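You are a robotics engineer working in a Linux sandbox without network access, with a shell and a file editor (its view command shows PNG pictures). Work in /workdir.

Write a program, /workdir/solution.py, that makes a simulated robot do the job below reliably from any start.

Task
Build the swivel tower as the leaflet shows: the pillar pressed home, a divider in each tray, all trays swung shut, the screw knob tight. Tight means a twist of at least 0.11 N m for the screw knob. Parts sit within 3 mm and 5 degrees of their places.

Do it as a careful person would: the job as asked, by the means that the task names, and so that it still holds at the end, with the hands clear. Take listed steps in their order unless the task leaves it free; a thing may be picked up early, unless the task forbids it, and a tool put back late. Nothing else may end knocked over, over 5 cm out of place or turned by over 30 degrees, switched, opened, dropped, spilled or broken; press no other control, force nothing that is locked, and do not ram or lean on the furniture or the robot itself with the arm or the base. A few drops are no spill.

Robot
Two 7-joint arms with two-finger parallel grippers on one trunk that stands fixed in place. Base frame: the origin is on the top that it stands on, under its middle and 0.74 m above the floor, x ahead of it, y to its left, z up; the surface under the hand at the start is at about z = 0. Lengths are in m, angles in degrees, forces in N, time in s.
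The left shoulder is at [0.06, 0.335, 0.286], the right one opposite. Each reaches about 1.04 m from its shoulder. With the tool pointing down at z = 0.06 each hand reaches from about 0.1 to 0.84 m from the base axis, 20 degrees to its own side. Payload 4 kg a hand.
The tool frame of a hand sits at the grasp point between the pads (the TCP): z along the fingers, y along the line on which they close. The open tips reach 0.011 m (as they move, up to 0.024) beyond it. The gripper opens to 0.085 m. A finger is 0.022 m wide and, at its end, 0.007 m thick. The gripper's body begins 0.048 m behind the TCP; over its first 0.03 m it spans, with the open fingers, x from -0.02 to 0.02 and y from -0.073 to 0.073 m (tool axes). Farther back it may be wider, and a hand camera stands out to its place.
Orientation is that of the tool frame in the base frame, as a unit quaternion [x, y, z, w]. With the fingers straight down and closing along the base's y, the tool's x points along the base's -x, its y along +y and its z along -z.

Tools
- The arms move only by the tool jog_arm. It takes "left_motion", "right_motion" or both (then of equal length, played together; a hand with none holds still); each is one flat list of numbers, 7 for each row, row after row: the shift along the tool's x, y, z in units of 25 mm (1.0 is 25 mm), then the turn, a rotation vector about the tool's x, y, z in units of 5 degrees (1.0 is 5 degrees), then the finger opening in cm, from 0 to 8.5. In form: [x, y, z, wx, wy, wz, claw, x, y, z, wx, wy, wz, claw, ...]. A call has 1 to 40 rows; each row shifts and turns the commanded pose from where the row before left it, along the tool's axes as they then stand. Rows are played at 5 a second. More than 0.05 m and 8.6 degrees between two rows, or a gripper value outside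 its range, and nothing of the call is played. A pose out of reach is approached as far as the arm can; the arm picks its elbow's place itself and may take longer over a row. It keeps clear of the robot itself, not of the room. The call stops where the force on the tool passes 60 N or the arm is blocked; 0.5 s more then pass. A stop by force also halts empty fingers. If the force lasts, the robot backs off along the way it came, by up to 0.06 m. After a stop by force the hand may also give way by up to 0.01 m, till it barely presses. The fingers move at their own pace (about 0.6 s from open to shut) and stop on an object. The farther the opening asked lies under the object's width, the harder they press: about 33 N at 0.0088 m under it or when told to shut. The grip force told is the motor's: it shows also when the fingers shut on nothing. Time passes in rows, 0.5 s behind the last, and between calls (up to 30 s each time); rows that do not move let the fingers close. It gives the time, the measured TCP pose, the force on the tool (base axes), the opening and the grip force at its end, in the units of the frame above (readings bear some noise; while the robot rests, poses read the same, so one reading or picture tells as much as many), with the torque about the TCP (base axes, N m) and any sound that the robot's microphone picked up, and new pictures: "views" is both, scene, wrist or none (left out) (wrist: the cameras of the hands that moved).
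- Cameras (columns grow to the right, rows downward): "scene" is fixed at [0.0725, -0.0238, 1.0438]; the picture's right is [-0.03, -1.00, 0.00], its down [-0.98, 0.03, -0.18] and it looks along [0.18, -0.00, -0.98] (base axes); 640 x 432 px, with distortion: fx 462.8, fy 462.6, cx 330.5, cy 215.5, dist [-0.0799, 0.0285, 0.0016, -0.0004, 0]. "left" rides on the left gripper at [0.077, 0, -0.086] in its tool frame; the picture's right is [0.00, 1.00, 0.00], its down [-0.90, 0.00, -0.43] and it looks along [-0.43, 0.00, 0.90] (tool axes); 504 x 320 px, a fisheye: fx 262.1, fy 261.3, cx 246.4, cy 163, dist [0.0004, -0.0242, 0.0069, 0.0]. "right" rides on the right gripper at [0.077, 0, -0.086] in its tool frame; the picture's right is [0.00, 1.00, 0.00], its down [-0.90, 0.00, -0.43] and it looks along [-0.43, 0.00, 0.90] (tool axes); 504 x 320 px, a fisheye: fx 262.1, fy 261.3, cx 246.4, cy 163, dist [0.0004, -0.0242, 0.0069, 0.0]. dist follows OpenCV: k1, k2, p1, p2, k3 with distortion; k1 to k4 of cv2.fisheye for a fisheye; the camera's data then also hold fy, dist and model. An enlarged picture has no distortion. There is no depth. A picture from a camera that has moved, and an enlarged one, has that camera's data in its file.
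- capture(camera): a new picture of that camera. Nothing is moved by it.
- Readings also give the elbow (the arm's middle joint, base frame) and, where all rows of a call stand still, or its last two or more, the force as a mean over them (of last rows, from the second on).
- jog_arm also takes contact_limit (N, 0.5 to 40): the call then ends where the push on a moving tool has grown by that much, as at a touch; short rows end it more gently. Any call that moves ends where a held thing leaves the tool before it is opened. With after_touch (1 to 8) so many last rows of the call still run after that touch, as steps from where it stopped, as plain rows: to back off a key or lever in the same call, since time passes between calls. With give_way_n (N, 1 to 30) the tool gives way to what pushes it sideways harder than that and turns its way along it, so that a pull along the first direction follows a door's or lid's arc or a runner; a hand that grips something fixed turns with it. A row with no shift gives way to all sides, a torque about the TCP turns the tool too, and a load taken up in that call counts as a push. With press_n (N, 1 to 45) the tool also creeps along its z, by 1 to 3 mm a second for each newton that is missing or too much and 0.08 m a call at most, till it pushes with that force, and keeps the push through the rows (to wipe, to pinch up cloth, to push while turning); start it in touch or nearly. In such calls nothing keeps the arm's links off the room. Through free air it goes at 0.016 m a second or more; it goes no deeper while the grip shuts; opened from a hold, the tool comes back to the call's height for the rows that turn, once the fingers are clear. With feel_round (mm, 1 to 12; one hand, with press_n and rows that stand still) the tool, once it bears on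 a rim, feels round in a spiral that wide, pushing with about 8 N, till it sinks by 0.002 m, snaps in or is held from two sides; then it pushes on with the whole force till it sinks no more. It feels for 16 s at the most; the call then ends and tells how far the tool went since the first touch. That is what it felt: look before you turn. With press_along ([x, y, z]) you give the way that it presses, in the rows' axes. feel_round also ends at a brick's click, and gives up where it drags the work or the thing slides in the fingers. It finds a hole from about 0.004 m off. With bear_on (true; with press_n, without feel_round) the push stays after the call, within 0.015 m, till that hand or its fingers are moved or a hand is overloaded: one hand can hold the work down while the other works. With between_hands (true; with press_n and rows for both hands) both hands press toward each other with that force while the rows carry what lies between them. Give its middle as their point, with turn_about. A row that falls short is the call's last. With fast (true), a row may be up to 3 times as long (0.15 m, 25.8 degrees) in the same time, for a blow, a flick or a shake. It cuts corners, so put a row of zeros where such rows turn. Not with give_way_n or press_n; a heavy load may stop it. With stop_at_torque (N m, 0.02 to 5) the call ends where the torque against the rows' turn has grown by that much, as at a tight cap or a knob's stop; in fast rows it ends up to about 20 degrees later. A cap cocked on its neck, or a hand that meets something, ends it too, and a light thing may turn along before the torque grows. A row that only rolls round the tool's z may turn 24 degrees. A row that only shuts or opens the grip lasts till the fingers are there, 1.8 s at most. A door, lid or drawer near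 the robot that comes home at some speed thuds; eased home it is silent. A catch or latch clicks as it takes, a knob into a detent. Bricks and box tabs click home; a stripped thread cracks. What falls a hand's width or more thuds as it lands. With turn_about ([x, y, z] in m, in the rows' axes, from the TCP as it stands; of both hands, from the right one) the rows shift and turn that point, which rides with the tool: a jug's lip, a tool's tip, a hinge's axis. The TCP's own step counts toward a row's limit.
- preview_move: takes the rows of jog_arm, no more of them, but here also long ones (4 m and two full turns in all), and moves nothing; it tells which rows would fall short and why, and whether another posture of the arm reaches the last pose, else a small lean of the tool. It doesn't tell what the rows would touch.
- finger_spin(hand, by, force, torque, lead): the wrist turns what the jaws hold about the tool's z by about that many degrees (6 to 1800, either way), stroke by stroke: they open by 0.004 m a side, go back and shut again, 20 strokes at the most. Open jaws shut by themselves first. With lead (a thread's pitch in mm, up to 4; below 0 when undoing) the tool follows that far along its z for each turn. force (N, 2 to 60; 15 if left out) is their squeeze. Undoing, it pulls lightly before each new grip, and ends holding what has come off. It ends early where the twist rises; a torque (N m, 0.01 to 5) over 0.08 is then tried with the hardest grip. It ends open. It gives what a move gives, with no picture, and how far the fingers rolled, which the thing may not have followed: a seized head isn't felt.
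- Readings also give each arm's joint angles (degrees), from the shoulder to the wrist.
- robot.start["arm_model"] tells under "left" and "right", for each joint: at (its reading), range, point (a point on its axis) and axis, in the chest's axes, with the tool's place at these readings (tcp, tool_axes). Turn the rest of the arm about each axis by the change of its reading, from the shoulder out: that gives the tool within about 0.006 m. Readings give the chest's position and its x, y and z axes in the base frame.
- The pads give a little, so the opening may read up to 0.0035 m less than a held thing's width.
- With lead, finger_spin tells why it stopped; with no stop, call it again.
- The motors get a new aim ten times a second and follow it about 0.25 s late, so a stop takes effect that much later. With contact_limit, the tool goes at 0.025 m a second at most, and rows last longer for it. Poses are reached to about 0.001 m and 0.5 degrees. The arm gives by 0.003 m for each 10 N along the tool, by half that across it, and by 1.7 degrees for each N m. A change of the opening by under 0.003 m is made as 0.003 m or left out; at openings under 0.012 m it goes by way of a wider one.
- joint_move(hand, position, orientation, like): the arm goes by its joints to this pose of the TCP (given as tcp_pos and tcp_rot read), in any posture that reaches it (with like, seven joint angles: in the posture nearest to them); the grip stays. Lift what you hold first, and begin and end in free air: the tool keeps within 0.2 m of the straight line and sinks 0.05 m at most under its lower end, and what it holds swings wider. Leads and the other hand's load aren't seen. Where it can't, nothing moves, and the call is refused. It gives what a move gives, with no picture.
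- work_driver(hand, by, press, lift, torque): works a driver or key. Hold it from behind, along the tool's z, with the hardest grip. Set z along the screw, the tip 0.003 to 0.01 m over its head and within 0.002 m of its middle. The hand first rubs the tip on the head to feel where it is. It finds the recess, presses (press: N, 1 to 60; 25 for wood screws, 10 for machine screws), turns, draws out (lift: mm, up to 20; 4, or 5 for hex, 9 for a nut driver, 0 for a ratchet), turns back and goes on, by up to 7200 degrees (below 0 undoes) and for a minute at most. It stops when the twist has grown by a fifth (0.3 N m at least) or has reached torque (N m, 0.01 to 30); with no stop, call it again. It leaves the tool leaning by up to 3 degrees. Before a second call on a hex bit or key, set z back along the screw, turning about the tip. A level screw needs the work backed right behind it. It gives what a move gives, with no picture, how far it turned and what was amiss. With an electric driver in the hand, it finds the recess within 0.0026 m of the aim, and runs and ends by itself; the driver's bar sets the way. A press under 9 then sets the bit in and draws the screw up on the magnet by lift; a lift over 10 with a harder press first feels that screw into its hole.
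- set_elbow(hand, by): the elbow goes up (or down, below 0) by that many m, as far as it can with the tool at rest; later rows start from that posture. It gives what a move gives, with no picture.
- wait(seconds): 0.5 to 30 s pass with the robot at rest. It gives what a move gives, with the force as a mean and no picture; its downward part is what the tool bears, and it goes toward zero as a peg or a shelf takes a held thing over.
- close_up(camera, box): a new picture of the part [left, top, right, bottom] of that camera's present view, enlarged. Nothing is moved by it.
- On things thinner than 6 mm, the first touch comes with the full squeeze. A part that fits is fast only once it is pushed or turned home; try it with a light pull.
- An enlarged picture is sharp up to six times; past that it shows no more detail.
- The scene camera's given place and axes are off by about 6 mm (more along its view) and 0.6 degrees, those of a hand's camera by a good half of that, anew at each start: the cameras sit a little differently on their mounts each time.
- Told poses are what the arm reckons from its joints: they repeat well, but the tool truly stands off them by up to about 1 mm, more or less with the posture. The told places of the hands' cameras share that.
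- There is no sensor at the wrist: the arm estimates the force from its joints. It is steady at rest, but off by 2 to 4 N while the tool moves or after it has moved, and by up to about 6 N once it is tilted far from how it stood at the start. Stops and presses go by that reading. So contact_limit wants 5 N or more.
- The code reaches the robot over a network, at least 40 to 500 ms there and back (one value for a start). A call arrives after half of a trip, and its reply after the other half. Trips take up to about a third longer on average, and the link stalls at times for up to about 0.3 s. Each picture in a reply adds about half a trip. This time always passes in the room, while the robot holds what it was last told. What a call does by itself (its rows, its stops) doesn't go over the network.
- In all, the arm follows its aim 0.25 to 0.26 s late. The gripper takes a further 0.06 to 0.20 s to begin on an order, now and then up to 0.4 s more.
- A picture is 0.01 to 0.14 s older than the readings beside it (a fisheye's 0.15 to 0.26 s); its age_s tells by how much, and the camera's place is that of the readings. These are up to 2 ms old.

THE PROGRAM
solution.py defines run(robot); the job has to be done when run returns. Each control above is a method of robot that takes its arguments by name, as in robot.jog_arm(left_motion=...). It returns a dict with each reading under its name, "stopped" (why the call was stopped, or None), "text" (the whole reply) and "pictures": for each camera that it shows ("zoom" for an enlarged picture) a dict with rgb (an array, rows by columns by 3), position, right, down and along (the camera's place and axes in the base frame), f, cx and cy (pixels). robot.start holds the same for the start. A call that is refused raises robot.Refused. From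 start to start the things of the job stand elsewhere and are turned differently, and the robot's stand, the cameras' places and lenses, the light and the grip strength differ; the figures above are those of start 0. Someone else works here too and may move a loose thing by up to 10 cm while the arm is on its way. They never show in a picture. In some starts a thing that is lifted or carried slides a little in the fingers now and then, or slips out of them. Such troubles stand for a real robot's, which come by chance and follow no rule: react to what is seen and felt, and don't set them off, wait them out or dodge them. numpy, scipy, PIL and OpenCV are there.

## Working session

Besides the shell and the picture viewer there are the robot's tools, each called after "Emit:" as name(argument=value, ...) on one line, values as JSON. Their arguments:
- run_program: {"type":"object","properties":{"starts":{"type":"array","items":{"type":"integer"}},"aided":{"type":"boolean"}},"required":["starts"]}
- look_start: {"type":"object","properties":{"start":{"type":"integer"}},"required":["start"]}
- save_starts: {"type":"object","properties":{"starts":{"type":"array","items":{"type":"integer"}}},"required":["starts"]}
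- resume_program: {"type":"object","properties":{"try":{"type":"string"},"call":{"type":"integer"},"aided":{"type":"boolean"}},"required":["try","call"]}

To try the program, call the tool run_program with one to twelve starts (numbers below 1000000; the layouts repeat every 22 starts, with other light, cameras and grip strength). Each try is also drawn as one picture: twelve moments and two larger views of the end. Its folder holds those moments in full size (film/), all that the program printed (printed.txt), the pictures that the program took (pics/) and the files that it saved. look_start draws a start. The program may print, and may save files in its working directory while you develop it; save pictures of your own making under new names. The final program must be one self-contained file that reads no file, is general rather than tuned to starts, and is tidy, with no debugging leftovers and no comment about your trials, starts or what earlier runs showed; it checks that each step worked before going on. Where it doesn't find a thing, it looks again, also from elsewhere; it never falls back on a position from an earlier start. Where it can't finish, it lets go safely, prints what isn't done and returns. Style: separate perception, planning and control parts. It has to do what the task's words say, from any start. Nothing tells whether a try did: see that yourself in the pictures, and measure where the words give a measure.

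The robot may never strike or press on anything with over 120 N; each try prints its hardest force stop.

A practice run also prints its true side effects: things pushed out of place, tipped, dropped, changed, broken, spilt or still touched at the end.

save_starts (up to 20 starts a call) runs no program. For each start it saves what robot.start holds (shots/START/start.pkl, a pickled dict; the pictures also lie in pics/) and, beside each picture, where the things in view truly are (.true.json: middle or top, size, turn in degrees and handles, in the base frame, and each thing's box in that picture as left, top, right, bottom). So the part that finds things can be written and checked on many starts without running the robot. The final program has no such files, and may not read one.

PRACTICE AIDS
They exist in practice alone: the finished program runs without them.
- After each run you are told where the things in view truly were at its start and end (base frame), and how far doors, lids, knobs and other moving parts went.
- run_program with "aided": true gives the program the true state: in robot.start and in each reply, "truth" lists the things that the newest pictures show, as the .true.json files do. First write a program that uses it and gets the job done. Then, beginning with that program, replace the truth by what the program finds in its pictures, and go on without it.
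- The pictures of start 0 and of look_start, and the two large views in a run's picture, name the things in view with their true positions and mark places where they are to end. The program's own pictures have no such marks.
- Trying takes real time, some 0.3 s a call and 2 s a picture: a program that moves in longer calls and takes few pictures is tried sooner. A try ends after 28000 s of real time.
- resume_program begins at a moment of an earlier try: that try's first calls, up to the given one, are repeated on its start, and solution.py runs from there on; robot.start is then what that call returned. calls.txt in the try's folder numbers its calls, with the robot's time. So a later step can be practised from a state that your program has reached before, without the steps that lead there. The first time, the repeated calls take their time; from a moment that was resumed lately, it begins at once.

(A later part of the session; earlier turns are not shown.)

Emit:
run_program(starts=[122,123,124,125,126,127,128,129,132,133,134,143])

```text
start 122: the program ran to its end; ended at 831 s after 399 calls; force stops 0; side effects: none; picture: runs/038_start122/film.png
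truly, at the start (base frame, m): tower foot middle [0.229, -0.074, 0.076], turned 15.0 degrees; blue round tray middle [0.055, -0.162, 0.012], turned 12.0 degrees; white divider middle [0.48, -0.233, 0.018], turned 0.0 degrees; green round tray middle [0.279, 0.23, 0.012], turned 180.0 degrees; white divider middle [0.48, -0.259, 0.018], turned 0.0 degrees; yellow round tray middle [0.352, -0.293, 0.012], turned -167.0 degrees; white divider middle [0.48, -0.285, 0.018], turned 0.0 degrees; orange round tray middle [0.196, 0.106, 0.012], turned -102.0 degrees; white divider middle [0.48, -0.311, 0.018], turned 0.0 degrees; red round tray middle [0.356, 0.097, 0.012], turned -96.0 degrees; white divider middle [0.48, -0.337, 0.018], turned 0.0 degrees; tower lid middle [0.462, -0.038, 0.012], turned 19.0 degrees; white pillar middle [0.475, -0.13, 0.068], turned -90.0 degrees; screw knob middle [0.399, -0.17, 0.011], turned -168.0 degrees; jute twine reel middle [0.395, 0.215, 0.022], turned -90.0 degrees; leaflet middle [0.642, -0.084, 0.133], turned -90.0 degrees
truly, at the end (base frame, m): tower foot middle [0.23, -0.072, 0.076], turned 8.0 degrees; blue round tray middle [0.236, -0.074, 0.027], turned 7.0 degrees; green round tray middle [0.236, -0.074, 0.051], turned 7.0 degrees; yellow round tray middle [0.236, -0.074, 0.075], turned 7.0 degrees; orange round tray middle [0.236, -0.074, 0.099], turned 7.0 degrees; red round tray middle [0.236, -0.074, 0.123], turned 7.0 degrees; tower lid middle [0.227, -0.071, 0.148], turned 7.0 degrees; white pillar middle [0.188, -0.087, 0.08], turned -128.0 degrees; screw knob middle [0.23, -0.029, 0.154], turned -176.0 degrees; sloping panel middle [0.355, -0.471, 0.043], turned -90.0 degrees; sloping panel middle [0.355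, -0.437, 0.043], turned -90.0 degrees; sloping panel middle [0.355, -0.505, 0.043], turned -90.0 degrees; sloping panel middle [0.355, -0.539, 0.043], turned -90.0 degrees; yellow pot lid middle [0.49, -0.448, 0.013], turned -90.0 degrees; orange pot lid middle [0.49, -0.528, 0.013], turned -90.0 degrees; black thread reel middle [0.225, -0.39, 0.017], turned -90.0 degrees
divider of the red tray: the right arm fell short: stopped in row 3 (right hand): the held thing left the tool; the commanded pose is now the measured one
[2179 0 1] [2192 1 0] [2219 1 -0] [2233 1 -1] The tower is built.

start 123: the program ran to its end; ended at 652 s after 351 calls; force stops 0; side effects: none; picture: runs/038_start123/film.png
truly, at the start (base frame, m): tower foot middle [0.215, 0.53, 0.076], turned 106.0 degrees; blue round tray middle [0.181, 0.379, 0.012], turned 88.0 degrees; white divider middle [0.48, 0.367, 0.018], turned 0.0 degrees; green round tray middle [0.106, 0.798, 0.012], turned 86.0 degrees; white divider middle [0.48, 0.341, 0.018], turned 0.0 degrees; yellow round tray middle [0.301, 0.333, 0.012], turned 178.0 degrees; white divider middle [0.48, 0.315, 0.018], turned 0.0 degrees; orange round tray middle [0.266, 0.715, 0.012], turned -104.0 degrees; white divider middle [0.48, 0.289, 0.018], turned 0.0 degrees; red round tray middle [0.435, 0.709, 0.012], turned -109.0 degrees; white divider middle [0.48, 0.263, 0.018], turned 0.0 degrees; tower lid middle [0.382, 0.56, 0.012], turned -87.0 degrees; white pillar middle [0.475, 0.47, 0.068], turned -90.0 degrees; screw knob middle [0.424, 0.45, 0.011], turned -162.0 degrees; sloping panel middle [0.355, 0.061, 0.043], turned -90.0 degrees; sloping panel middle [0.355, 0.095, 0.043], turned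 -90.0 degrees
truly, at the end (base frame, m): tower foot middle [0.211, 0.528, 0.076], turned 92.0 degrees; blue round tray middle [0.214, 0.534, 0.027], turned 92.0 degrees; green round tray middle [0.214, 0.534, 0.051], turned 92.0 degrees; yellow round tray middle [0.214, 0.534, 0.075], turned 92.0 degrees; orange round tray middle [0.214, 0.534, 0.099], turned 92.0 degrees; red round tray middle [0.214, 0.534, 0.123], turned 92.0 degrees; tower lid middle [0.209, 0.525, 0.148], turned 92.0 degrees; white pillar middle [0.222, 0.485, 0.08], turned -88.0 degrees; screw knob middle [0.168, 0.532, 0.154], turned 78.0 degrees; sloping panel middle [0.355, 0.061, 0.043], turned -90.0 degrees; sloping panel middle [0.355, 0.095, 0.043], turned -90.0 degrees; sloping panel middle [0.355, 0.129, 0.043], turned -90.0 degrees; sloping panel middle [0.355, 0.163, 0.043], turned -90.0 degrees; red pot lid middle [0.22, 0.1, 0.013], turned -90.0 degrees; grooved base middle [0.3, -0.1, 0.008], turned -90.0 degrees; low slotted panel middle [0.436, -0.1, 0.023], turned -90.0 degrees
[2167 0 0] [2195 3 -5] The tower is built.

start 124: the program ran to its end; ended at 663 s after 377 calls; force stops 0; side effects: none; picture: runs/038_start124/film.png
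truly, at the start (base frame, m): tower foot middle [0.198, -0.053, 0.076], turned 101.0 degrees; blue round tray middle [0.229, -0.276, 0.012], turned 172.0 degrees; white divider middle [0.48, -0.233, 0.018], turned 0.0 degrees; green round tray middle [0.116, 0.155, 0.012], turned 19.0 degrees; white divider middle [0.48, -0.259, 0.018], turned 0.0 degrees; yellow round tray middle [0.375, -0.271, 0.012], turned -160.0 degrees; white divider middle [0.48, -0.285, 0.018], turned 0.0 degrees; orange round tray middle [0.268, 0.113, 0.012], turned -74.0 degrees; white divider middle [0.48, -0.311, 0.018], turned 0.0 degrees; red round tray middle [0.44, 0.113, 0.012], turned -77.0 degrees; white divider middle [0.48, -0.337, 0.018], turned 0.0 degrees; tower lid middle [0.423, -0.037, 0.012], turned 157.0 degrees; white pillar middle [0.475, -0.13, 0.068], turned -90.0 degrees; screw knob middle [0.29, -0.39, 0.011], turned -71.0 degrees; jute twine reel middle [0.395, 0.215, 0.022], turned -90.0 degrees; leaflet middle [0.639, -0.09, 0.133], turned -90.0 degrees
truly, at the end (base frame, m): tower foot middle [0.199, -0.064, 0.076], turned 85.0 degrees; blue round tray middle [0.203, -0.058, 0.027], turned 85.0 degrees; green round tray middle [0.203, -0.058, 0.051], turned 85.0 degrees; yellow round tray middle [0.203, -0.058, 0.075], turned 85.0 degrees; orange round tray middle [0.203, -0.058, 0.099], turned 85.0 degrees; red round tray middle [0.203, -0.058, 0.123], turned 85.0 degrees; white divider middle [0.209, -0.06, 0.124], turned 85.0 degrees; tower lid middle [0.197, -0.067, 0.148], turned 85.0 degrees; white pillar middle [0.205, -0.108, 0.08], turned -125.0 degrees; screw knob middle [0.157, -0.054, 0.154], turned 104.0 degrees; jute twine reel middle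 [0.395, 0.215, 0.022], turned -90.0 degrees; big cardboard bundle middle [0.465, 0.47, 0.018], turned -90.0 degrees; black thread reel middle [0.225, -0.39, 0.017], turned -90.0 degrees
[2180 0 -2] [2236 3 -11] The tower is built.

start 125: the program ran to its end; ended at 738 s after 390 calls; force stops 0; side effects: none; picture: runs/038_start125/film.png
truly, at the start (base frame, m): tower foot middle [0.253, 0.245, 0.076], turned -92.0 degrees; blue round tray middle [0.132, 0.076, 0.012], turned 171.0 degrees; white divider middle [0.48, 0.067, 0.018], turned 0.0 degrees; green round tray middle [0.215, 0.539, 0.012], turned 83.0 degrees; white divider middle [0.48, 0.041, 0.018], turned 0.0 degrees; yellow round tray middle [0.335, 0.062, 0.012], turned -7.0 degrees; white divider middle [0.48, 0.015, 0.018], turned 0.0 degrees; orange round tray middle [0.197, 0.4, 0.012], turned -12.0 degrees; white divider middle [0.48, -0.011, 0.018], turned 0.0 degrees; red round tray middle [0.414, 0.395, 0.012], turned -82.0 degrees; white divider middle [0.48, -0.037, 0.018], turned 0.0 degrees; tower lid middle [0.388, 0.276, 0.012], turned -90.0 degrees; white pillar middle [0.475, 0.17, 0.068], turned -90.0 degrees; screw knob middle [0.147, 0.188, 0.011], turned 57.0 degrees; jute twine reel middle [0.395, 0.515, 0.022], turned -90.0 degrees; sloping panel middle [0.355, -0.137, 0.043], turned -90.0 degrees
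truly, at the end (base frame, m): tower foot middle [0.256, 0.247, 0.076], turned -93.0 degrees; blue round tray middle [0.254, 0.242, 0.027], turned -93.0 degrees; green round tray middle [0.254, 0.242, 0.051], turned -93.0 degrees; yellow round tray middle [0.253, 0.242, 0.075], turned -93.0 degrees; orange round tray middle [0.254, 0.242, 0.099], turned -93.0 degrees; white divider middle [0.247, 0.243, 0.1], turned 88.0 degrees; red round tray middle [0.254, 0.242, 0.123], turned -93.0 degrees; white divider middle [0.247, 0.243, 0.124], turned 87.0 degrees; tower lid middle [0.259, 0.25, 0.148], turned -93.0 degrees; white pillar middle [0.249, 0.291, 0.08], turned -63.0 degrees; screw knob middle [0.299, 0.239, 0.154], turned -140.0 degrees; jute twine reel middle [0.395, 0.515, 0.022], turned -90.0 degrees; leaflet middle [0.638, 0.207, 0.133], turned -88.0 degrees; black thread reel middle [0.225, -0.09, 0.017], turned -90.0 degrees; blue matchbox middle [-0.15, 0.65, 0.009], turned 97.0 degrees; sloping panel middle [0.355, -0.137, 0.043], turned -90.0 degrees
[2191 0 -0] [2219 1 -1] [2232 1 -0] [2245 1 -0] The tower is built.

start 126: the program ran to its end; ended at 697 s after 374 calls; force stops 0; side effects: none; picture: runs/038_start126/film.png
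truly, at the start (base frame, m): tower foot middle [0.239, -0.185, 0.076], turned -35.0 degrees; blue round tray middle [0.22, -0.362, 0.012], turned 91.0 degrees; white divider middle [0.48, -0.333, 0.018], turned 0.0 degrees; green round tray middle [0.217, 0.12, 0.012], turned -94.0 degrees; white divider middle [0.48, -0.359, 0.018], turned 0.0 degrees; yellow round tray middle [0.349, -0.364, 0.012], turned -165.0 degrees; white divider middle [0.48, -0.385, 0.018], turned 0.0 degrees; orange round tray middle [0.184, 0.003, 0.012], turned -83.0 degrees; white divider middle [0.48, -0.411, 0.018], turned 0.0 degrees; red round tray middle [0.417, 0.01, 0.012], turned 103.0 degrees; white divider middle [0.48, -0.437, 0.018], turned 0.0 degrees; tower lid middle [0.412, -0.129, 0.012], turned -100.0 degrees; white pillar middle [0.475, -0.23, 0.068], turned -90.0 degrees; screw knob middle [0.336, -0.469, 0.011], turned -103.0 degrees; jute twine reel middle [0.395, 0.115, 0.022], turned -90.0 degrees; sloping panel middle [0.355, -0.537, 0.043], turned -90.0 degrees
truly, at the end (base frame, m): tower foot middle [0.237, -0.179, 0.076], turned -40.0 degrees; blue round tray middle [0.24, -0.185, 0.027], turned -40.0 degrees; green round tray middle [0.24, -0.185, 0.051], turned -40.0 degrees; yellow round tray middle [0.24, -0.185, 0.075], turned -40.0 degrees; orange round tray middle [0.24, -0.185, 0.099], turned -40.0 degrees; red round tray middle [0.24, -0.185, 0.123], turned -40.0 degrees; white divider middle [0.235, -0.189, 0.124], turned -40.0 degrees; tower lid middle [0.236, -0.176, 0.148], turned -40.0 degrees; white pillar middle [0.198, -0.158, 0.08], turned -55.0 degrees; screw knob middle [0.269, -0.15, 0.154], turned 112.0 degrees; jute twine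 reel middle [0.395, 0.115, 0.022], turned -90.0 degrees; big cardboard bundle middle [0.465, 0.37, 0.018], turned -90.0 degrees; leaflet middle [0.644, -0.202, 0.133], turned -90.0 degrees; black thread reel middle [0.225, -0.49, 0.017], turned -90.0 degrees
[2179 0 0] [2220 1 -1] [2234 3 -4] The tower is built.

start 127: the program ran to its end; ended at 639 s after 394 calls; force stops 0; side effects: none; picture: runs/038_start127/film.png
truly, at the start (base frame, m): tower foot middle [0.299, 0.261, 0.076], turned -90.0 degrees; blue round tray middle [0.243, -0.004, 0.012], turned -88.0 degrees; white divider middle [0.48, 0.067, 0.018], turned 0.0 degrees; green round tray middle [0.283, 0.525, 0.012], turned -78.0 degrees; white divider middle [0.48, 0.041, 0.018], turned 0.0 degrees; yellow round tray middle [0.198, 0.117, 0.012], turned -169.0 degrees; white divider middle [0.48, 0.015, 0.018], turned 0.0 degrees; orange round tray middle [0.268, 0.411, 0.012], turned -89.0 degrees; white divider middle [0.48, -0.011, 0.018], turned 0.0 degrees; red round tray middle [0.444, 0.397, 0.012], turned -88.0 degrees; white divider middle [0.48, -0.037, 0.018], turned 0.0 degrees; tower lid middle [0.439, 0.28, 0.012], turned -86.0 degrees; white pillar middle [0.475, 0.17, 0.068], turned -90.0 degrees; screw knob middle [0.341, 0.162, 0.011], turned -6.0 degrees; jute twine reel middle [0.395, 0.515, 0.022], turned -90.0 degrees; sloping panel middle [0.355, -0.137, 0.043], turned -90.0 degrees
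truly, at the end (base frame, m): tower foot middle [0.305, 0.266, 0.076], turned -101.0 degrees; blue round tray middle [0.301, 0.261, 0.027], turned -101.0 degrees; green round tray middle [0.301, 0.26, 0.051], turned -101.0 degrees; yellow round tray middle [0.301, 0.261, 0.075], turned -101.0 degrees; orange round tray middle [0.301, 0.261, 0.099], turned -101.0 degrees; red round tray middle [0.301, 0.261, 0.123], turned -101.0 degrees; tower lid middle [0.307, 0.268, 0.148], turned -101.0 degrees; white pillar middle [0.305, 0.31, 0.08], turned -87.0 degrees; screw knob middle [0.346, 0.252, 0.154], turned 148.0 degrees; tall slotted panel middle [0.504, -0.4, 0.037], turned -90.0 degrees; medium slotted panel middle [0.47, -0.4, 0.03], turned -90.0 degrees; low slotted panel middle [0.436, -0.4, 0.023], turned -90.0 degrees; sloping panel middle [0.355, -0.239, 0.043], turned -90.0 degrees; leaflet middle [0.639, -0.4, 0.133], turned -90.0 degrees; sloping panel middle [0.355, -0.205, 0.043], turned -90.0 degrees; orange pot lid middle [0.49, -0.228, 0.013], turned -90.0 degrees
orange tray: the fingers closed to 0.0 mm
[2180 0 -0] [2237 1 -1] [2241 1 1] [2254 3 -7] The tower is built.

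start 128: the program ran to its end; ended at 814 s after 384 calls; force stops 0; side effects: none; picture: runs/038_start128/film.png
truly, at the start (base frame, m): tower foot middle [0.224, -0.081, 0.076], turned -102.0 degrees; blue round tray middle [0.176, -0.239, 0.012], turned -101.0 degrees; white divider middle [0.48, -0.183, 0.018], turned 0.0 degrees; green round tray middle [0.203, 0.257, 0.012], turned 175.0 degrees; white divider middle [0.48, -0.209, 0.018], turned 0.0 degrees; yellow round tray middle [0.375, -0.221, 0.012], turned -160.0 degrees; white divider middle [0.48, -0.235, 0.018], turned 0.0 degrees; orange round tray middle [0.187, 0.119, 0.012], turned 173.0 degrees; white divider middle [0.48, -0.261, 0.018], turned 0.0 degrees; red round tray middle [0.336, 0.16, 0.012], turned 102.0 degrees; white divider middle [0.48, -0.287, 0.018], turned 0.0 degrees; tower lid middle [0.472, 0.051, 0.012], turned -3.0 degrees; white pillar middle [0.475, -0.08, 0.068], turned -90.0 degrees; screw knob middle [0.388, -0.328, 0.011], turned -80.0 degrees; jute twine reel middle [0.395, 0.265, 0.022], turned -90.0 degrees; sloping panel middle [0.355, -0.387, 0.043], turned -90.0 degrees
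truly, at the end (base frame, m): tower foot middle [0.227, -0.08, 0.076], turned -103.0 degrees; blue round tray middle [0.223, -0.086, 0.027], turned -103.0 degrees; green round tray middle [0.223, -0.086, 0.051], turned -103.0 degrees; yellow round tray middle [0.223, -0.086, 0.075], turned -103.0 degrees; orange round tray middle [0.222, -0.085, 0.099], turned -103.0 degrees; red round tray middle [0.222, -0.085, 0.123], turned -103.0 degrees; white divider middle [0.216, -0.083, 0.124], turned 77.0 degrees; tower lid middle [0.23, -0.079, 0.148], turned -103.0 degrees; white pillar middle [0.227, -0.036, 0.08], turned -58.0 degrees; screw knob middle [0.267, -0.096, 0.154], turned -46.0 degrees; jute twine reel middle [0.395, 0.265, 0.022], turned -90.0 degrees; black thread reel middle [0.225, -0.34, 0.017], turned -90.0 degrees; sloping panel middle [0.355, -0.387, 0.043], turned -90.0 degrees; leaflet middle [0.64, -0.028, 0.133], turned -91.0 degrees; sloping panel middle [0.355, -0.421, 0.043], turned -90.0 degrees; sloping panel middle [0.355, -0.455, 0.043], turned -90.0 degrees
[2179 0 -1] [2249 1 0] [2263 1 -1] [2277 1 -0] The tower is built.

start 129: the program ran to its end; ended at 777 s after 378 calls; force stops 0; side effects: none; picture: runs/038_start129/film.png
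truly, at the start (base frame, m): tower foot middle [0.296, 0.211, 0.076], turned -177.0 degrees; blue round tray middle [0.143, 0.047, 0.012], turned 134.0 degrees; white divider middle [0.48, 0.067, 0.018], turned 0.0 degrees; green round tray middle [0.282, 0.53, 0.012], turned -86.0 degrees; white divider middle [0.48, 0.041, 0.018], turned 0.0 degrees; yellow round tray middle [0.319, 0.041, 0.012], turned -104.0 degrees; white divider middle [0.48, 0.015, 0.018], turned 0.0 degrees; orange round tray middle [0.213, 0.361, 0.012], turned -89.0 degrees; white divider middle [0.48, -0.011, 0.018], turned 0.0 degrees; red round tray middle [0.47, 0.414, 0.012], turned 169.0 degrees; white divider middle [0.48, -0.037, 0.018], turned 0.0 degrees; tower lid middle [0.436, 0.257, 0.012], turned -91.0 degrees; white pillar middle [0.475, 0.17, 0.068], turned -90.0 degrees; screw knob middle [0.599, -0.067, 0.011], turned 85.0 degrees; jute twine reel middle [0.395, 0.515, 0.022], turned -90.0 degrees; sloping panel middle [0.355, -0.137, 0.043], turned -90.0 degrees
truly, at the end (base frame, m): tower foot middle [0.298, 0.211, 0.076], turned 178.0 degrees; blue round tray middle [0.293, 0.214, 0.027], turned 177.0 degrees; green round tray middle [0.293, 0.214, 0.051], turned 177.0 degrees; yellow round tray middle [0.293, 0.214, 0.075], turned 177.0 degrees; orange round tray middle [0.293, 0.214, 0.099], turned 177.0 degrees; red round tray middle [0.293, 0.214, 0.123], turned 177.0 degrees; white divider middle [0.294, 0.221, 0.124], turned -3.0 degrees; tower lid middle [0.301, 0.208, 0.148], turned 177.0 degrees; white pillar middle [0.342, 0.218, 0.08], turned -92.0 degrees; screw knob middle [0.291, 0.168, 0.154], turned -83.0 degrees; jute twine reel middle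 [0.395, 0.515, 0.022], turned -90.0 degrees; black thread reel middle [0.225, -0.09, 0.017], turned -90.0 degrees; leaflet middle [0.639, 0.21, 0.133], turned -90.0 degrees; sloping panel middle [0.355, -0.137, 0.043], turned -90.0 degrees; sloping panel middle [0.355, -0.171, 0.043], turned -90.0 degrees; big cardboard bundle middle [0.465, 0.77, 0.018], turned -90.0 degrees
[2180 0 -1] [2221 1 -4] [2234 1 -0] [2248 1 0] The tower is built.

start 132: the program ran to its end; ended at 703 s after 361 calls; force stops 0; side effects: none; picture: runs/038_start132/film.png
truly, at the start (base frame, m): tower foot middle [0.259, -0.058, 0.076], turned 17.0 degrees; blue round tray middle [0.276, -0.271, 0.012], turned -22.0 degrees; white divider middle [0.48, -0.233, 0.018], turned 0.0 degrees; green round tray middle [0.207, 0.213, 0.012], turned -80.0 degrees; white divider middle [0.48, -0.259, 0.018], turned 0.0 degrees; yellow round tray middle [0.396, -0.148, 0.012], turned -1.0 degrees; white divider middle [0.48, -0.285, 0.018], turned 0.0 degrees; orange round tray middle [0.266, 0.096, 0.012], turned -78.0 degrees; white divider middle [0.48, -0.311, 0.018], turned 0.0 degrees; red round tray middle [0.448, 0.125, 0.012], turned 102.0 degrees; white divider middle [0.48, -0.337, 0.018], turned 0.0 degrees; tower lid middle [0.419, -0.006, 0.012], turned -77.0 degrees; white pillar middle [0.475, -0.13, 0.068], turned -90.0 degrees; screw knob middle [0.379, -0.297, 0.011], turned 85.0 degrees; yellow pot lid middle [0.49, -0.448, 0.013], turned -90.0 degrees; leaflet middle [0.639, -0.09, 0.133], turned -90.0 degrees
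truly, at the end (base frame, m): tower foot middle [0.255, -0.058, 0.076], turned 10.0 degrees; blue round tray middle [0.261, -0.059, 0.027], turned 10.0 degrees; green round tray middle [0.261, -0.059, 0.051], turned 10.0 degrees; yellow round tray middle [0.261, -0.059, 0.075], turned 10.0 degrees; orange round tray middle [0.261, -0.06, 0.099], turned 10.0 degrees; red round tray middle [0.261, -0.06, 0.123], turned 10.0 degrees; tower lid middle [0.251, -0.056, 0.148], turned 9.0 degrees; white pillar middle [0.214, -0.074, 0.08], turned -65.0 degrees; screw knob middle [0.253, -0.015, 0.154], turned 36.0 degrees; sloping panel middle [0.355, -0.539, 0.043], turned -90.0 degrees; sloping panel middle [0.355, -0.505, 0.043], turned -90.0 degrees; sloping panel middle [0.355, -0.471, 0.043], turned -90.0 degrees; sloping panel middle [0.355, -0.437, 0.043], turned -90.0 degrees; low slotted panel middle [0.436, -0.7, 0.023], turned -90.0 degrees; medium slotted panel middle [0.47, -0.7, 0.03], turned -90.0 degrees; grooved base middle [0.3, -0.7, 0.008], turned -90.0 degrees
[2178 0 0] [2218 3 -8] The tower is built.

start 133: the program ran to its end; ended at 786 s after 390 calls; force stops 0; side effects: none; picture: runs/038_start133/film.png
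truly, at the start (base frame, m): tower foot middle [0.169, -0.089, 0.076], turned -13.0 degrees; blue round tray middle [0.208, -0.273, 0.012], turned -140.0 degrees; white divider middle [0.48, -0.233, 0.018], turned 0.0 degrees; green round tray middle [0.285, 0.226, 0.012], turned -158.0 degrees; white divider middle [0.48, -0.259, 0.018], turned 0.0 degrees; yellow round tray middle [0.35, -0.309, 0.012], turned -164.0 degrees; white divider middle [0.48, -0.285, 0.018], turned 0.0 degrees; orange round tray middle [0.17, 0.063, 0.012], turned -81.0 degrees; white divider middle [0.48, -0.311, 0.018], turned 0.0 degrees; red round tray middle [0.447, 0.108, 0.012], turned -108.0 degrees; white divider middle [0.48, -0.337, 0.018], turned 0.0 degrees; tower lid middle [0.463, -0.041, 0.012], turned -92.0 degrees; white pillar middle [0.475, -0.13, 0.068], turned -90.0 degrees; screw knob middle [0.371, -0.14, 0.011], turned 10.0 degrees; jute twine reel middle [0.395, 0.215, 0.022], turned -90.0 degrees; leaflet middle [0.636, -0.09, 0.133], turned -88.0 degrees
truly, at the end (base frame, m): tower foot middle [0.166, -0.085, 0.076], turned -21.0 degrees; blue round tray middle [0.171, -0.089, 0.027], turned -21.0 degrees; green round tray middle [0.171, -0.089, 0.051], turned -21.0 degrees; yellow round tray middle [0.171, -0.089, 0.075], turned -21.0 degrees; orange round tray middle [0.171, -0.09, 0.099], turned -21.0 degrees; red round tray middle [0.171, -0.09, 0.123], turned -21.0 degrees; tower lid middle [0.164, -0.082, 0.148], turned -22.0 degrees; white pillar middle [0.123, -0.078, 0.08], turned -51.0 degrees; screw knob middle [0.187, -0.047, 0.154], turned 19.0 degrees; sloping panel middle [0.355, -0.471, 0.043], turned -90.0 degrees; sloping panel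 middle [0.355, -0.437, 0.043], turned -90.0 degrees; sloping panel middle [0.355, -0.505, 0.043], turned -90.0 degrees; sloping panel middle [0.355, -0.539, 0.043], turned -90.0 degrees; yellow pot lid middle [0.49, -0.448, 0.013], turned -90.0 degrees; orange pot lid middle [0.49, -0.528, 0.013], turned -90.0 degrees; black thread reel middle [0.225, -0.39, 0.017], turned -90.0 degrees
divider of the red tray: the right arm fell short: stopped in row 1 (right hand): the held thing left the tool; the commanded pose is now the measured one
[2179 0 0] [2205 3 -8] The tower is built.

start 134: the program ran to its end; ended at 746 s after 373 calls; force stops 0; side effects: none; picture: runs/038_start134/film.png
truly, at the start (base frame, m): tower foot middle [0.193, 0.019, 0.076], turned 37.0 degrees; blue round tray middle [0.206, -0.16, 0.012], turned -154.0 degrees; white divider middle [0.48, -0.133, 0.018], turned 0.0 degrees; green round tray middle [0.249, 0.329, 0.012], turned 61.0 degrees; white divider middle [0.48, -0.159, 0.018], turned 0.0 degrees; yellow round tray middle [0.335, -0.188, 0.012], turned -165.0 degrees; white divider middle [0.48, -0.185, 0.018], turned 0.0 degrees; orange round tray middle [0.245, 0.193, 0.012], turned -69.0 degrees; white divider middle [0.48, -0.211, 0.018], turned 0.0 degrees; red round tray middle [0.391, 0.219, 0.012], turned 88.0 degrees; white divider middle [0.48, -0.237, 0.018], turned 0.0 degrees; tower lid middle [0.435, 0.101, 0.012], turned -87.0 degrees; white pillar middle [0.475, -0.03, 0.068], turned -90.0 degrees; screw knob middle [0.332, 0.011, 0.011], turned -168.0 degrees; jute twine reel middle [0.395, 0.315, 0.022], turned -90.0 degrees; big cardboard bundle middle [0.465, 0.57, 0.018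], turned -90.0 degrees
truly, at the end (base frame, m): tower foot middle [0.18, 0.014, 0.076], turned 21.0 degrees; blue round tray middle [0.187, 0.014, 0.027], turned 21.0 degrees; green round tray middle [0.187, 0.013, 0.051], turned 21.0 degrees; yellow round tray middle [0.187, 0.013, 0.075], turned 21.0 degrees; white divider middle [0.188, 0.006, 0.076], turned -159.0 degrees; orange round tray middle [0.187, 0.013, 0.099], turned 21.0 degrees; white divider middle [0.188, 0.006, 0.1], turned 21.0 degrees; red round tray middle [0.187, 0.013, 0.123], turned 21.0 degrees; white divider middle [0.189, 0.006, 0.124], turned 21.0 degrees; tower lid middle [0.177, 0.015, 0.148], turned 22.0 degrees; white pillar middle [0.143, -0.011, 0.08], turned -68.0 degrees; screw knob middle [0.17, 0.056, 0.154], turned -161.0 degrees; big cardboard bundle middle [0.465, 0.57, 0.018], turned -90.0 degrees; jute twine reel middle [0.395, 0.315, 0.022], turned -90.0 degrees; black thread reel middle [0.225, -0.29, 0.017], turned -90.0 degrees
[2192 0 -1] [2233 1 -1] [2246 3 -12] The tower is built.

start 143: the program ran to its end; ended at 736 s after 396 calls; force stops 0; side effects: none; picture: runs/038_start143/film.png
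truly, at the start (base frame, m): tower foot middle [0.225, 0.252, 0.076], turned 166.0 degrees; blue round tray middle [0.164, 0.055, 0.012], turned 141.0 degrees; white divider middle [0.48, 0.067, 0.018], turned 0.0 degrees; green round tray middle [0.248, 0.524, 0.012], turned -90.0 degrees; white divider middle [0.48, 0.041, 0.018], turned 0.0 degrees; yellow round tray middle [0.337, 0.047, 0.012], turned -158.0 degrees; white divider middle [0.48, 0.015, 0.018], turned 0.0 degrees; orange round tray middle [0.21, 0.412, 0.012], turned -82.0 degrees; white divider middle [0.48, -0.011, 0.018], turned 0.0 degrees; red round tray middle [0.391, 0.423, 0.012], turned 70.0 degrees; white divider middle [0.48, -0.037, 0.018], turned 0.0 degrees; tower lid middle [0.4, 0.275, 0.012], turned -78.0 degrees; white pillar middle [0.475, 0.17, 0.068], turned -90.0 degrees; screw knob middle [0.36, 0.157, 0.011], turned 95.0 degrees; sloping panel middle [0.355, -0.137, 0.043], turned -90.0 degrees; sloping panel middle [0.355, -0.171, 0.043], turned -90.0 degrees
truly, at the end (base frame, m): tower foot middle [0.219, 0.249, 0.076], turned 171.0 degrees; blue round tray middle [0.214, 0.252, 0.027], turned 171.0 degrees; green round tray middle [0.214, 0.253, 0.051], turned 171.0 degrees; yellow round tray middle [0.214, 0.253, 0.075], turned 171.0 degrees; orange round tray middle [0.214, 0.253, 0.099], turned 171.0 degrees; red round tray middle [0.214, 0.253, 0.123], turned 171.0 degrees; white divider middle [0.216, 0.259, 0.124], turned 171.0 degrees; tower lid middle [0.222, 0.246, 0.148], turned 170.0 degrees; white pillar middle [0.263, 0.251, 0.08], turned -70.0 degrees; screw knob middle [0.207, 0.208, 0.154], turned 101.0 degrees; blue matchbox middle [-0.15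, 0.65, 0.009], turned 97.0 degrees; black thread reel middle [0.225, -0.09, 0.017], turned -90.0 degrees; leaflet middle [-0.355, 0.882, 0.133], turned 0.0 degrees; jute twine reel middle [0.395, 0.515, 0.022], turned -90.0 degrees; sloping panel middle [0.355, -0.137, 0.043], turned -90.0 degrees
[2179 0 0] [2221 1 0] [2228 1 2] [2232 1 2] The tower is built.
```

```bash
cat /tmp/fz.txt | tail -80; ps aux | grep -i fuzz | head
```

```text
400 0 piR0 blL1 dL1 grL2 dL1 yeR0 dL1 orR0 dR1 reL0 dR0 liR0 knR1 MOVEkn[33.0, -32.0] knL1 | T373 c28 sw101 e4 g123
401 1 piR0 blL3 dL1 grR1 dL1 yeL0 dL1 orL1 dR1 reR0 dR0 liR0 knL0 MOVEkn[41.0, -12.0] knL0 | T382 c25 sw119 e3 g72
402 2 piL0 blL1 dL1 grR1 dL1 yeL0 dL1 orR0 dR1 reR0 MOVEre[36.0, 20.0] reR0 dR0 liR0 knR0 | T370 c14 sw76 e4 g76
403 3 piL0 blL1 dL2 grL1> grL2 dL1 yeL0 dL1 orL1 dR1 reR0 dR0 liR0 knR1> MOVEkn[58.0, -42.0] knR1> knR0 | T425 c113 sw118 e5 g115
404 4 piL0 blL2 dL2 ~ grR2 dL2 yeL1 dL3 ~ [d yellow tray: its place is out of reach with this grip] dL1 orL1 dR1 reR0 ~ dR0 liL0 ~ knL0 MOVEkn[34.0, -17.0] knL0 | T373 c42 sw138 e3 g73
405 5 piL0 blL0 dL1 grR1 dL1 yeL0 dL1 orR0 ~ dR1 reR0 dR0 liR0 MOVEli[43.0, 13.0] liR0 knR0 | T334 c16 sw70 e3 g63
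406 6 piL0 MOVEfo[28.0, 22.0] ~ blR0 dR2 grL1> grR0 ~ dR2 yeR0 dR2 ~ orL3> orL0 dL1 reL0 ~ dR0 liL0 knR4 | T377 c142 sw95 e0 g24
407 7 piL0 blL1 MOVEbl[22.0, -28.0] blL2 dL3 grR1 dL3 yeL0 dL3 orR0 dR1 reL0 dR0 liR0 knL0 | T370 c16 sw118 e3 g67
408 8 piL0 ~ blL3 MOVEbl[22.0, -31.0] blL3 dL1 grL3 dL1 yeR1 dL1 orR0 dR1 ~ reL0 ~ dR0 liL0 knR2> knR0 | T387 c34 sw79 e3 g71
409 9 piR1 blR3 dR4 grR1 dR4 yeR2 dR3 orL1 dR1 reL0 ~ dR0 liR0 MOVEli[39.0, -26.0] liR1 knR1> knL0 | T416 c37 sw67 e5 g20
410 10 piL0 blL1> blL0 dL1 grL3 dL1 yeL0 dL1 orL1 dR1 reR0 dR0 liR0 MOVEli[37.0, 11.0] liR0 knL3 | T363 c64 sw119 e2 g25
411 11 piR0 ~ blR2 dR6 grL1> grR1 dR6 yeR1 dR6 orL3 dR1 reL1 MOVEre[44.0, 42.0] reL1 dL1 liL1 knR0 | T380 c45 sw114 e3 g24
412 12 piR0 ~ blL2 dL1 grR1 dL1 ~ yeL0 ~ dL1 orR0 dR1 reR0 dR0 ~ liL0 MOVEli[38.0, -3.0] liL0 knL0 | T358 c19 sw77 e3 g76
413 13 piL0 blL3 dL3 grL1 dL3 yeL3 dL3 orL0 dL1 reL0 ~ dL0 liL1 MOVEli[43.0, 57.0] liL0 knL0 | T316 c17 sw79 e1 g127
414 14 piL0 blL1 dR3 grR0 ~ dR3 yeL0 dR3 orR0 dR1 reR0 MOVEre[48.0, 12.0] reR0 dR0 ~ liL0 knL2> knL0 | T393 c31 sw77 e5 g83
415 15 piR1 blR1 dR2 grL2 ~ dR2 yeR0 dR2 ~ orR1 dR1 reL0 dR0 liR0 knR2 MOVEkn[18.0, 15.0] knR0 | T346 c19 sw76 e1 g46
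416 16 piR0 blL2 dR5 grL1 dR4 yeR2 dR3 orL0 MOVEor[18.0, 8.0] orR1 dR1 reR1 dR0 liL0 knR1 | T415 c22 sw137 e5 g66
417 17 piL0 blR1 dR2 grL2 dR2 yeR0 dR2 orR2 dR1 reL0 dR0 liL0 knL1 MOVEkn[35.0, 12.0] knR0 | T318 c16 sw57 e0 g71
418 18 piL0 blL4 dL3 grR2 dL2 yeL0 ~ dL2 orR0 MOVEor[16.0, 13.0] orR0 dR1 reR0 dR0 liL0 knR1 | T357 c23 sw92 e2 g67
419 19 piL0 ~ blR0 dR2 grL3 ~ dR2 yeR0 dR2 orR2 dR1 reL0 dR0 ~ liL1 MOVEli[44.0, 28.0] liL0 knR1 | T327 c14 sw102 e1 g60
420 0 piR0 ~ blL1 dL1 ~ grL2 dL1 yeL0 dL1 orL1 MOVEor[22.0, 12.0] orL1 dR1 reR0 ~ dR0 liR0 knR1 | T332 c55 sw73 e2 g128
421 1 piR0 blL2 dL1 grR1 dL1 yeL0 ~ dL1 orR0 dR1 reR0 dR0 liR0 knL0 MOVEkn[41.0, -20.0] knL0 | T385 c22 sw119 e5 g62
422 2 piR0 MOVEfo[25.0, 5.0] blL1 dL1 grR1 dL1 yeL0 ~ dL1 ~ orR0 dR1 reR0 dR0 liR0 knL1> knL0 | T378 c35 sw76 e3 g88
423 3 piL0 blL1 ~ dL1 grL1> grR0 dL1 yeL0 dL1 orR0 dR1 reL0 dR0 liR0 MOVEli[39.0, 1.0] liR0 ~ knR1> knR0 | T405 c88 sw118 e3 g120
424 4 piL0 blL3 dL2 grR2 dL2 yeL1 dL2 ~ orL1 MOVEor[23.0, 10.0] orL2 ~ dR1 ~ reR0 dR0 liL0 knL0 | T356 c29 sw138 e2 g56
425 5 piL0 blL1 MOVEbl[19.0, -17.0] blL1 dL1 grR1 ~ dL1 yeL0 dL1 orR0 dR1 reR0 dR0 liR0 knR0 | T337 c22 sw67 e2 g63
426 6 piL0 ~ blR0 dR2 grL1> grR0 dR2 yeR0 dR2 orL3> orL0 dL1 ~ reL0 MOVEre[39.0, 41.0] reL1 dR0 liL0 knL2> knL0 | T391 c90 sw79 e1 g75
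427 7 piL0 blL1 dL3 grR0 dL3 yeL0 dR3 orR0 dR1 reL0 dR0 ~ liR0 knL0 MOVEkn[36.0, -20.0] knL0 | T376 c21 sw118 e4 g64
428 8 piL0 MOVEfo[20.0, -6.0] blL3 dL1 grR1 dL1 yeR1 dL1 orR0 ~ dR1 ~ reL0 dR0 liL0 knR2> knR0 | T389 c31 sw76 e3 g61
429 9 piR1 blR3 dR4 grR1 dR4 yeR2 ~ dR3 orL1 ~ dR1 reR0 ~ dR0 liR0 knR1> MOVEkn[27.0, -48.0] knR3 | T388 c25 sw96 e5 g127
430 10 piL0 ~ blL1> MOVEbl[-1.0, -20.0] blL3 dL1 grR2 dL1 yeL0 dL2 orR0 ~ dR1 reR0 dR0 liR0 ~ knL3 | T354 c35 sw119 e2 g25
431 11 piR0 ~ blR1 dR6 grL1> MOVEgr[28.0, 53.0] grL1> grR1 dR6 yeR0 dR6 orL3 dR1 reL1 dL1 liL1 knR0 | T363 c53 sw80 e1 g24
432 12 piL0 blL2 dL1 grR1 dL1 yeL0 MOVEye[31.0, -20.0] yeL0 dL1 orR0 dR1 reR0 dR0 liL0 knL0 | T363 c21 sw90 e3 g78
433 13 piL0 blL3 ~ dL4 grL1 MOVEgr[12.0, 73.0] grL0 dL3 yeL3 dL3 orL0 dL1 reL0 ~ dL0 liL1 knL0 | T317 c13 sw79 e1 g103
434 14 piL0 blL1 dR3 grR0 MOVEgr[11.0, 20.0] grR1 dR3 yeL0 dR3 ~ [d yellow tray: its place is out of reach with this grip] dR1 orR1 dR1 reL0 dR0 liL0 knL1> knL0 | T428 c36 sw77 e6 g60
435 15 piR0 blR2 SHORT right [77.0, 43.0, 0.0, 28.0, -0.0, 110.0, -147.0] [0.19 0.26 0.41] take/take/swing/move/follow [blue tray: the right arm fell short: out of reach] SHORT right [77.0, 43.0, 0.0, 28.0, -0.0, 110.0, -147.0] [0.19 0.26 0.41] <module>/run/persist/back_off dR2 ~ grL4 dR2 yeR0 MOVEye[31.0, -2.0] yeR0 dR2 orR2 dR1 reL0 dR0 liR0 knR2 | T363 c21 sw105 e4 g50
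436 16 piR0 blL2 ~ [blue tray: the left arm has no free way] ~ dR5 ~ grL1 dR4 yeR2 dR3 orL0 dR1 reR1 MOVEre[36.0, 3.0] reR0 dR0 liL0 knR1 | T406 c25 sw137 e3 g72
437 17 piL0 blR1 dR2 grL2 dR2 ~ yeR0 dR2 orL2 dL1 ~ reL0 dL0 liL0 knR0 MOVEkn[32.0, 16.0] knL3 | T333 c15 sw78 e1 g85
438 18 piR0 ~ blL4 dL2 ~ grR2 MOVEgr[29.0, 28.0] grR1 dL2 ~ yeL0 ~ dL2 orR0 dR1 reR0 dR0 liL0 knR1 | T354 c18 sw77 e3 g70
439 19 piL0 blR0 dR2 grL3 dR2 yeR0 ~ dR2 orR1 MOVEor[26.0, 38.0] orR1 ~ dL1 ~ reL0 dL0 liL1 knL1 | T324 c13 sw69 e2 g43
440 0 piL0 blL0 dL1 grR1 MOVEgr[23.0, 23.0] grR0 dL1 yeL0 ~ dL1 ~ orR0 dR1 reL0 dR0 liR0 knL1 | T367 c16 sw53 e4 g61
441 1 piL0 ~ blL1> blL0 ~ dL1 grR1 dL1 yeL0 dL1 orL2 dR1 reR0 dR0 liR0 knL0 MOVEkn[44.0, -17.0] knL0 | T384 c49 sw119 e4 g72
442 2 piR0 blL1 dL1 grR1 dL1 yeL0 dL1 orR0 dR1 reL0 dR0 liR0 MOVEli[43.0, 12.0] liR0 knR0 | T353 c17 sw76 e2 g76
443 3 piL0 blL1 dL2 grL2> MOVEgr[30.0, 21.0] grL1> grR0 dL2 yeL0 dL1 orR0 dR1 reL0 ~ dR0 liL0 knR1 | T416 c93 sw118 e4 g109
444 4 piR0 MOVEfo[14.0, -15.0] blL1> blL2 dL8 grL2> grL1 dL8 yeL1 dR1> dL6 orR1 dR4 reR0 ~ dR1 liR0 knL0 | T411 c67 sw138 e2 g21
445 5 piL0 blL1 dL1 grR1 dL1 yeL0 MOVEye[30.0, -13.0] yeL0 ~ dL1 orR0 dR1 reR0 dR0 liR0 knR0 | T337 c14 sw67 e3 g63
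446 6 piL0 MOVEfo[27.0, 26.0] blR1 dR2 grL1> grR1 dR2 yeR0 dR2 orL3> orR0 ~ dR1 reL1 dR0 ~ liL0 ~ [knob: no hand can get at it] [Stopped: AttributeError("'Mock' object has no attribute 'close_up'"). ] | T372 c58 sw67 e0 g49
447 7 piL0 blL1 dL3 grR1 dL3 yeL0 ~ dL3 orR0 dR1 reL0 MOVEre[35.0, 15.0] reL0 dR0 liR0 knL0 | T378 c16 sw118 e4 g68
448 8 piL0 MOVEfo[12.0, -16.0] blL3 dL1 grL2 dL1 yeL1 dL1 orR1 dL2 reL0 dR1 liL1 [knob: no hand can get at it] [Stopped: AttributeError("'Mock' object has no attribute 'close_up'"). ] | T367 c24 sw155 e4 g23
449 9 piR1 blR3 dR4 grR1 dR4 yeR2 MOVEye[38.0, -52.0] yeR1 dR3 orL1 dR1 reR1 dR0 liR0 knR1> knR0 | T404 c20 sw89 e5 g130
450 10 piL0 blL1> blL0 dL1 grR3 dL1 yeL0 dL1 ~ orR0 dR1 reR0 dR0 ~ liR0 MOVEli[39.0, 7.0] liR0 knL3 | T367 c31 sw119 e1 g20
451 11 piR0 blR1 ~ dR5 grL1> grR1 dR5 yeR0 dR5 orL3 ~ dR1 reL1 ~ dR1 liL1 MOVEli[46.0, 27.0] liL1 knR0 | T363 c33 sw80 e1 g20
452 12 piR0 blL2 dL1 ~ grR1 MOVEgr[22.0, 22.0] grR2 dL1 yeL0 dL1 orR0 dR1 reR0 dR0 liL0 knL0 | T360 c16 sw79 e3 g84
453 13 piL0 MOVEfo[22.0, 57.0] blL3 dL3 grL1 dL3 ~ yeL3 dL3 orL0 dL1 reL1 dL0 liL1 knL0 | T330 c8 sw80 e2 g91
454 14 piR0 blL1 MOVEbl[21.0, -36.0] blL3 dR3 grR0 dR3 yeL0 dR3 orR0 ~ dR1 reL0 dR0 ~ liL0 knL1> knL0 | T381 c24 sw77 e2 g64
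455 15 piR0 blR1 dR2 grL2 dR2 yeR0 dR2 ~ orR2 dR1 reL0 ~ dR0 liR0 knR1 MOVEkn[14.0, 22.0] knR4 | T348 c16 sw76 e1 g55
456 16 piR0 blL3 dR5 grL1 MOVEgr[15.0, 14.0] grL2 dR4 yeR2 dR3 orL0 dR1 reR1 ~ dR0 liL0 knR1 | T375 c16 sw137 e4 g71
457 17 piL0 blR1 dR2 ~ grL2 dR2 ~ yeR0 dR2 orL2 dL1 reL0 MOVEre[46.0, 44.0] reL0 ~ dL0 liL0 knR0 | T320 c10 sw61 e1 g81
458 18 piL0 blL4 dL3 grR3 MOVEgr[17.0, 31.0] grR2> grL0 ~ dL2 yeL0 dL2 orR0 dR1 reR0 ~ dR0 liL0 knR1 | T368 c37 sw73 e2 g73
459 19 piL0 MOVEfo[23.0, 20.0] blR1 ~ dR3 grL1> grR1 dR3 yeR0 dR3 orR2 dR1 reL0 dR0 liL0 knR1 | T374 c28 sw84 e2 g26
agent    16417  0.0  0.0   4320  2684 ?        S    22:21   0:00 grep -i fuzz
```

```bash
cd /workdir; cat build.sh; ls; ls src dev; wc -l src/*
```

```text
#!/bin/bash
# build.sh [dev-file ...]: concatenates src/*.py (+ dev extras) into solution.py
cd /workdir; cat src/*.py "$@" > solution.py; cat src/*.py > dev/core.py
build.sh
dev
pics
runs
shots
solution.py
src
start0
dev:
ad.py
al.py
ang.py
bo.py
cal003.pkl
cases.py
cl.py
core.py
d1.py
d2.py
d3.py
d4.py
d5.py
data
dcases.py
dv.py
e1.py
ed.py
exp_collect.py
exp_drop.py
exp_knob.py
exp_pix.py
exp_rescue.py
fuzz.py
gl.py
gr.py
hd.py
hd2.py
hd3.py
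hd4.py
hd5.py
hd6.py
hd7.py
hd8.py
hd9.py
heap.py
hit.py
hv.py
kin.py
kn.py
kn2.py
layouts.py
lf.py
lf2.py
lg.py
lib0.py
lib1.py
lid.py
m0.png
m12.png
m18.png
m6.png
mkalign.py
mkhand.py
mksurvey.py
mktower.py
mock.py
mock2.py
mockall.sh
mont.py
o1.txt
o2.txt
pa.py
r1.py
r10.py
r2.py
r3.py
r4.py
r5.py
r6.py
r7.py
r8.py
r9.py
rec.py
rect.py
replay.py
resume.sh
rs.py
rs1.py
rs2.py
rs3.py
rs4.py
rs5.py
rs6.py
show.py
snap.py
snap_015_start0_274.pkl
snap_024_start41_55.pkl
snap_031_start59_114.pkl
sp.py
src_base1
src_base2
src_base3
src_base4
src_base5
src_base6
src_base7
src_before_rescue
src_before_rewire
src_before_strays
src_strays_wired
st.py
st2.py
st3.py
st4.py
st5.py
st6.py
st7.py
surv.py
sv.py
sv2.py
t1.py
t10.py
t11.py
t12.py
t13.py
t14.py
t15.py
t16.py
t17.py
t18.py
t19.py
t2.py
t20.py
t21.py
t22.py
t23.py
t24.py
t25.py
t26.py
t27.py
t28.py
t29.py
t3.py
t30.py
t31.py
t32.py
t33.py
t4.py
t40.py
t41.py
t42.py
t5.py
t6.py
t7.py
t8.py
t9.py
td.py
td2.py
td3.py
tr.py
util.py
v.png
v1.png
why.py
why2.py

src:
00_head.py
10_geometry.py
20_shapes.py
30_perception.py
40_planning.py
50_control.py
60_job.py
    27 src/00_head.py
   157 src/10_geometry.py
   288 src/20_shapes.py
   926 src/30_perception.py
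   761 src/40_planning.py
   170 src/50_control.py
   708 src/60_job.py
  3037 total
```

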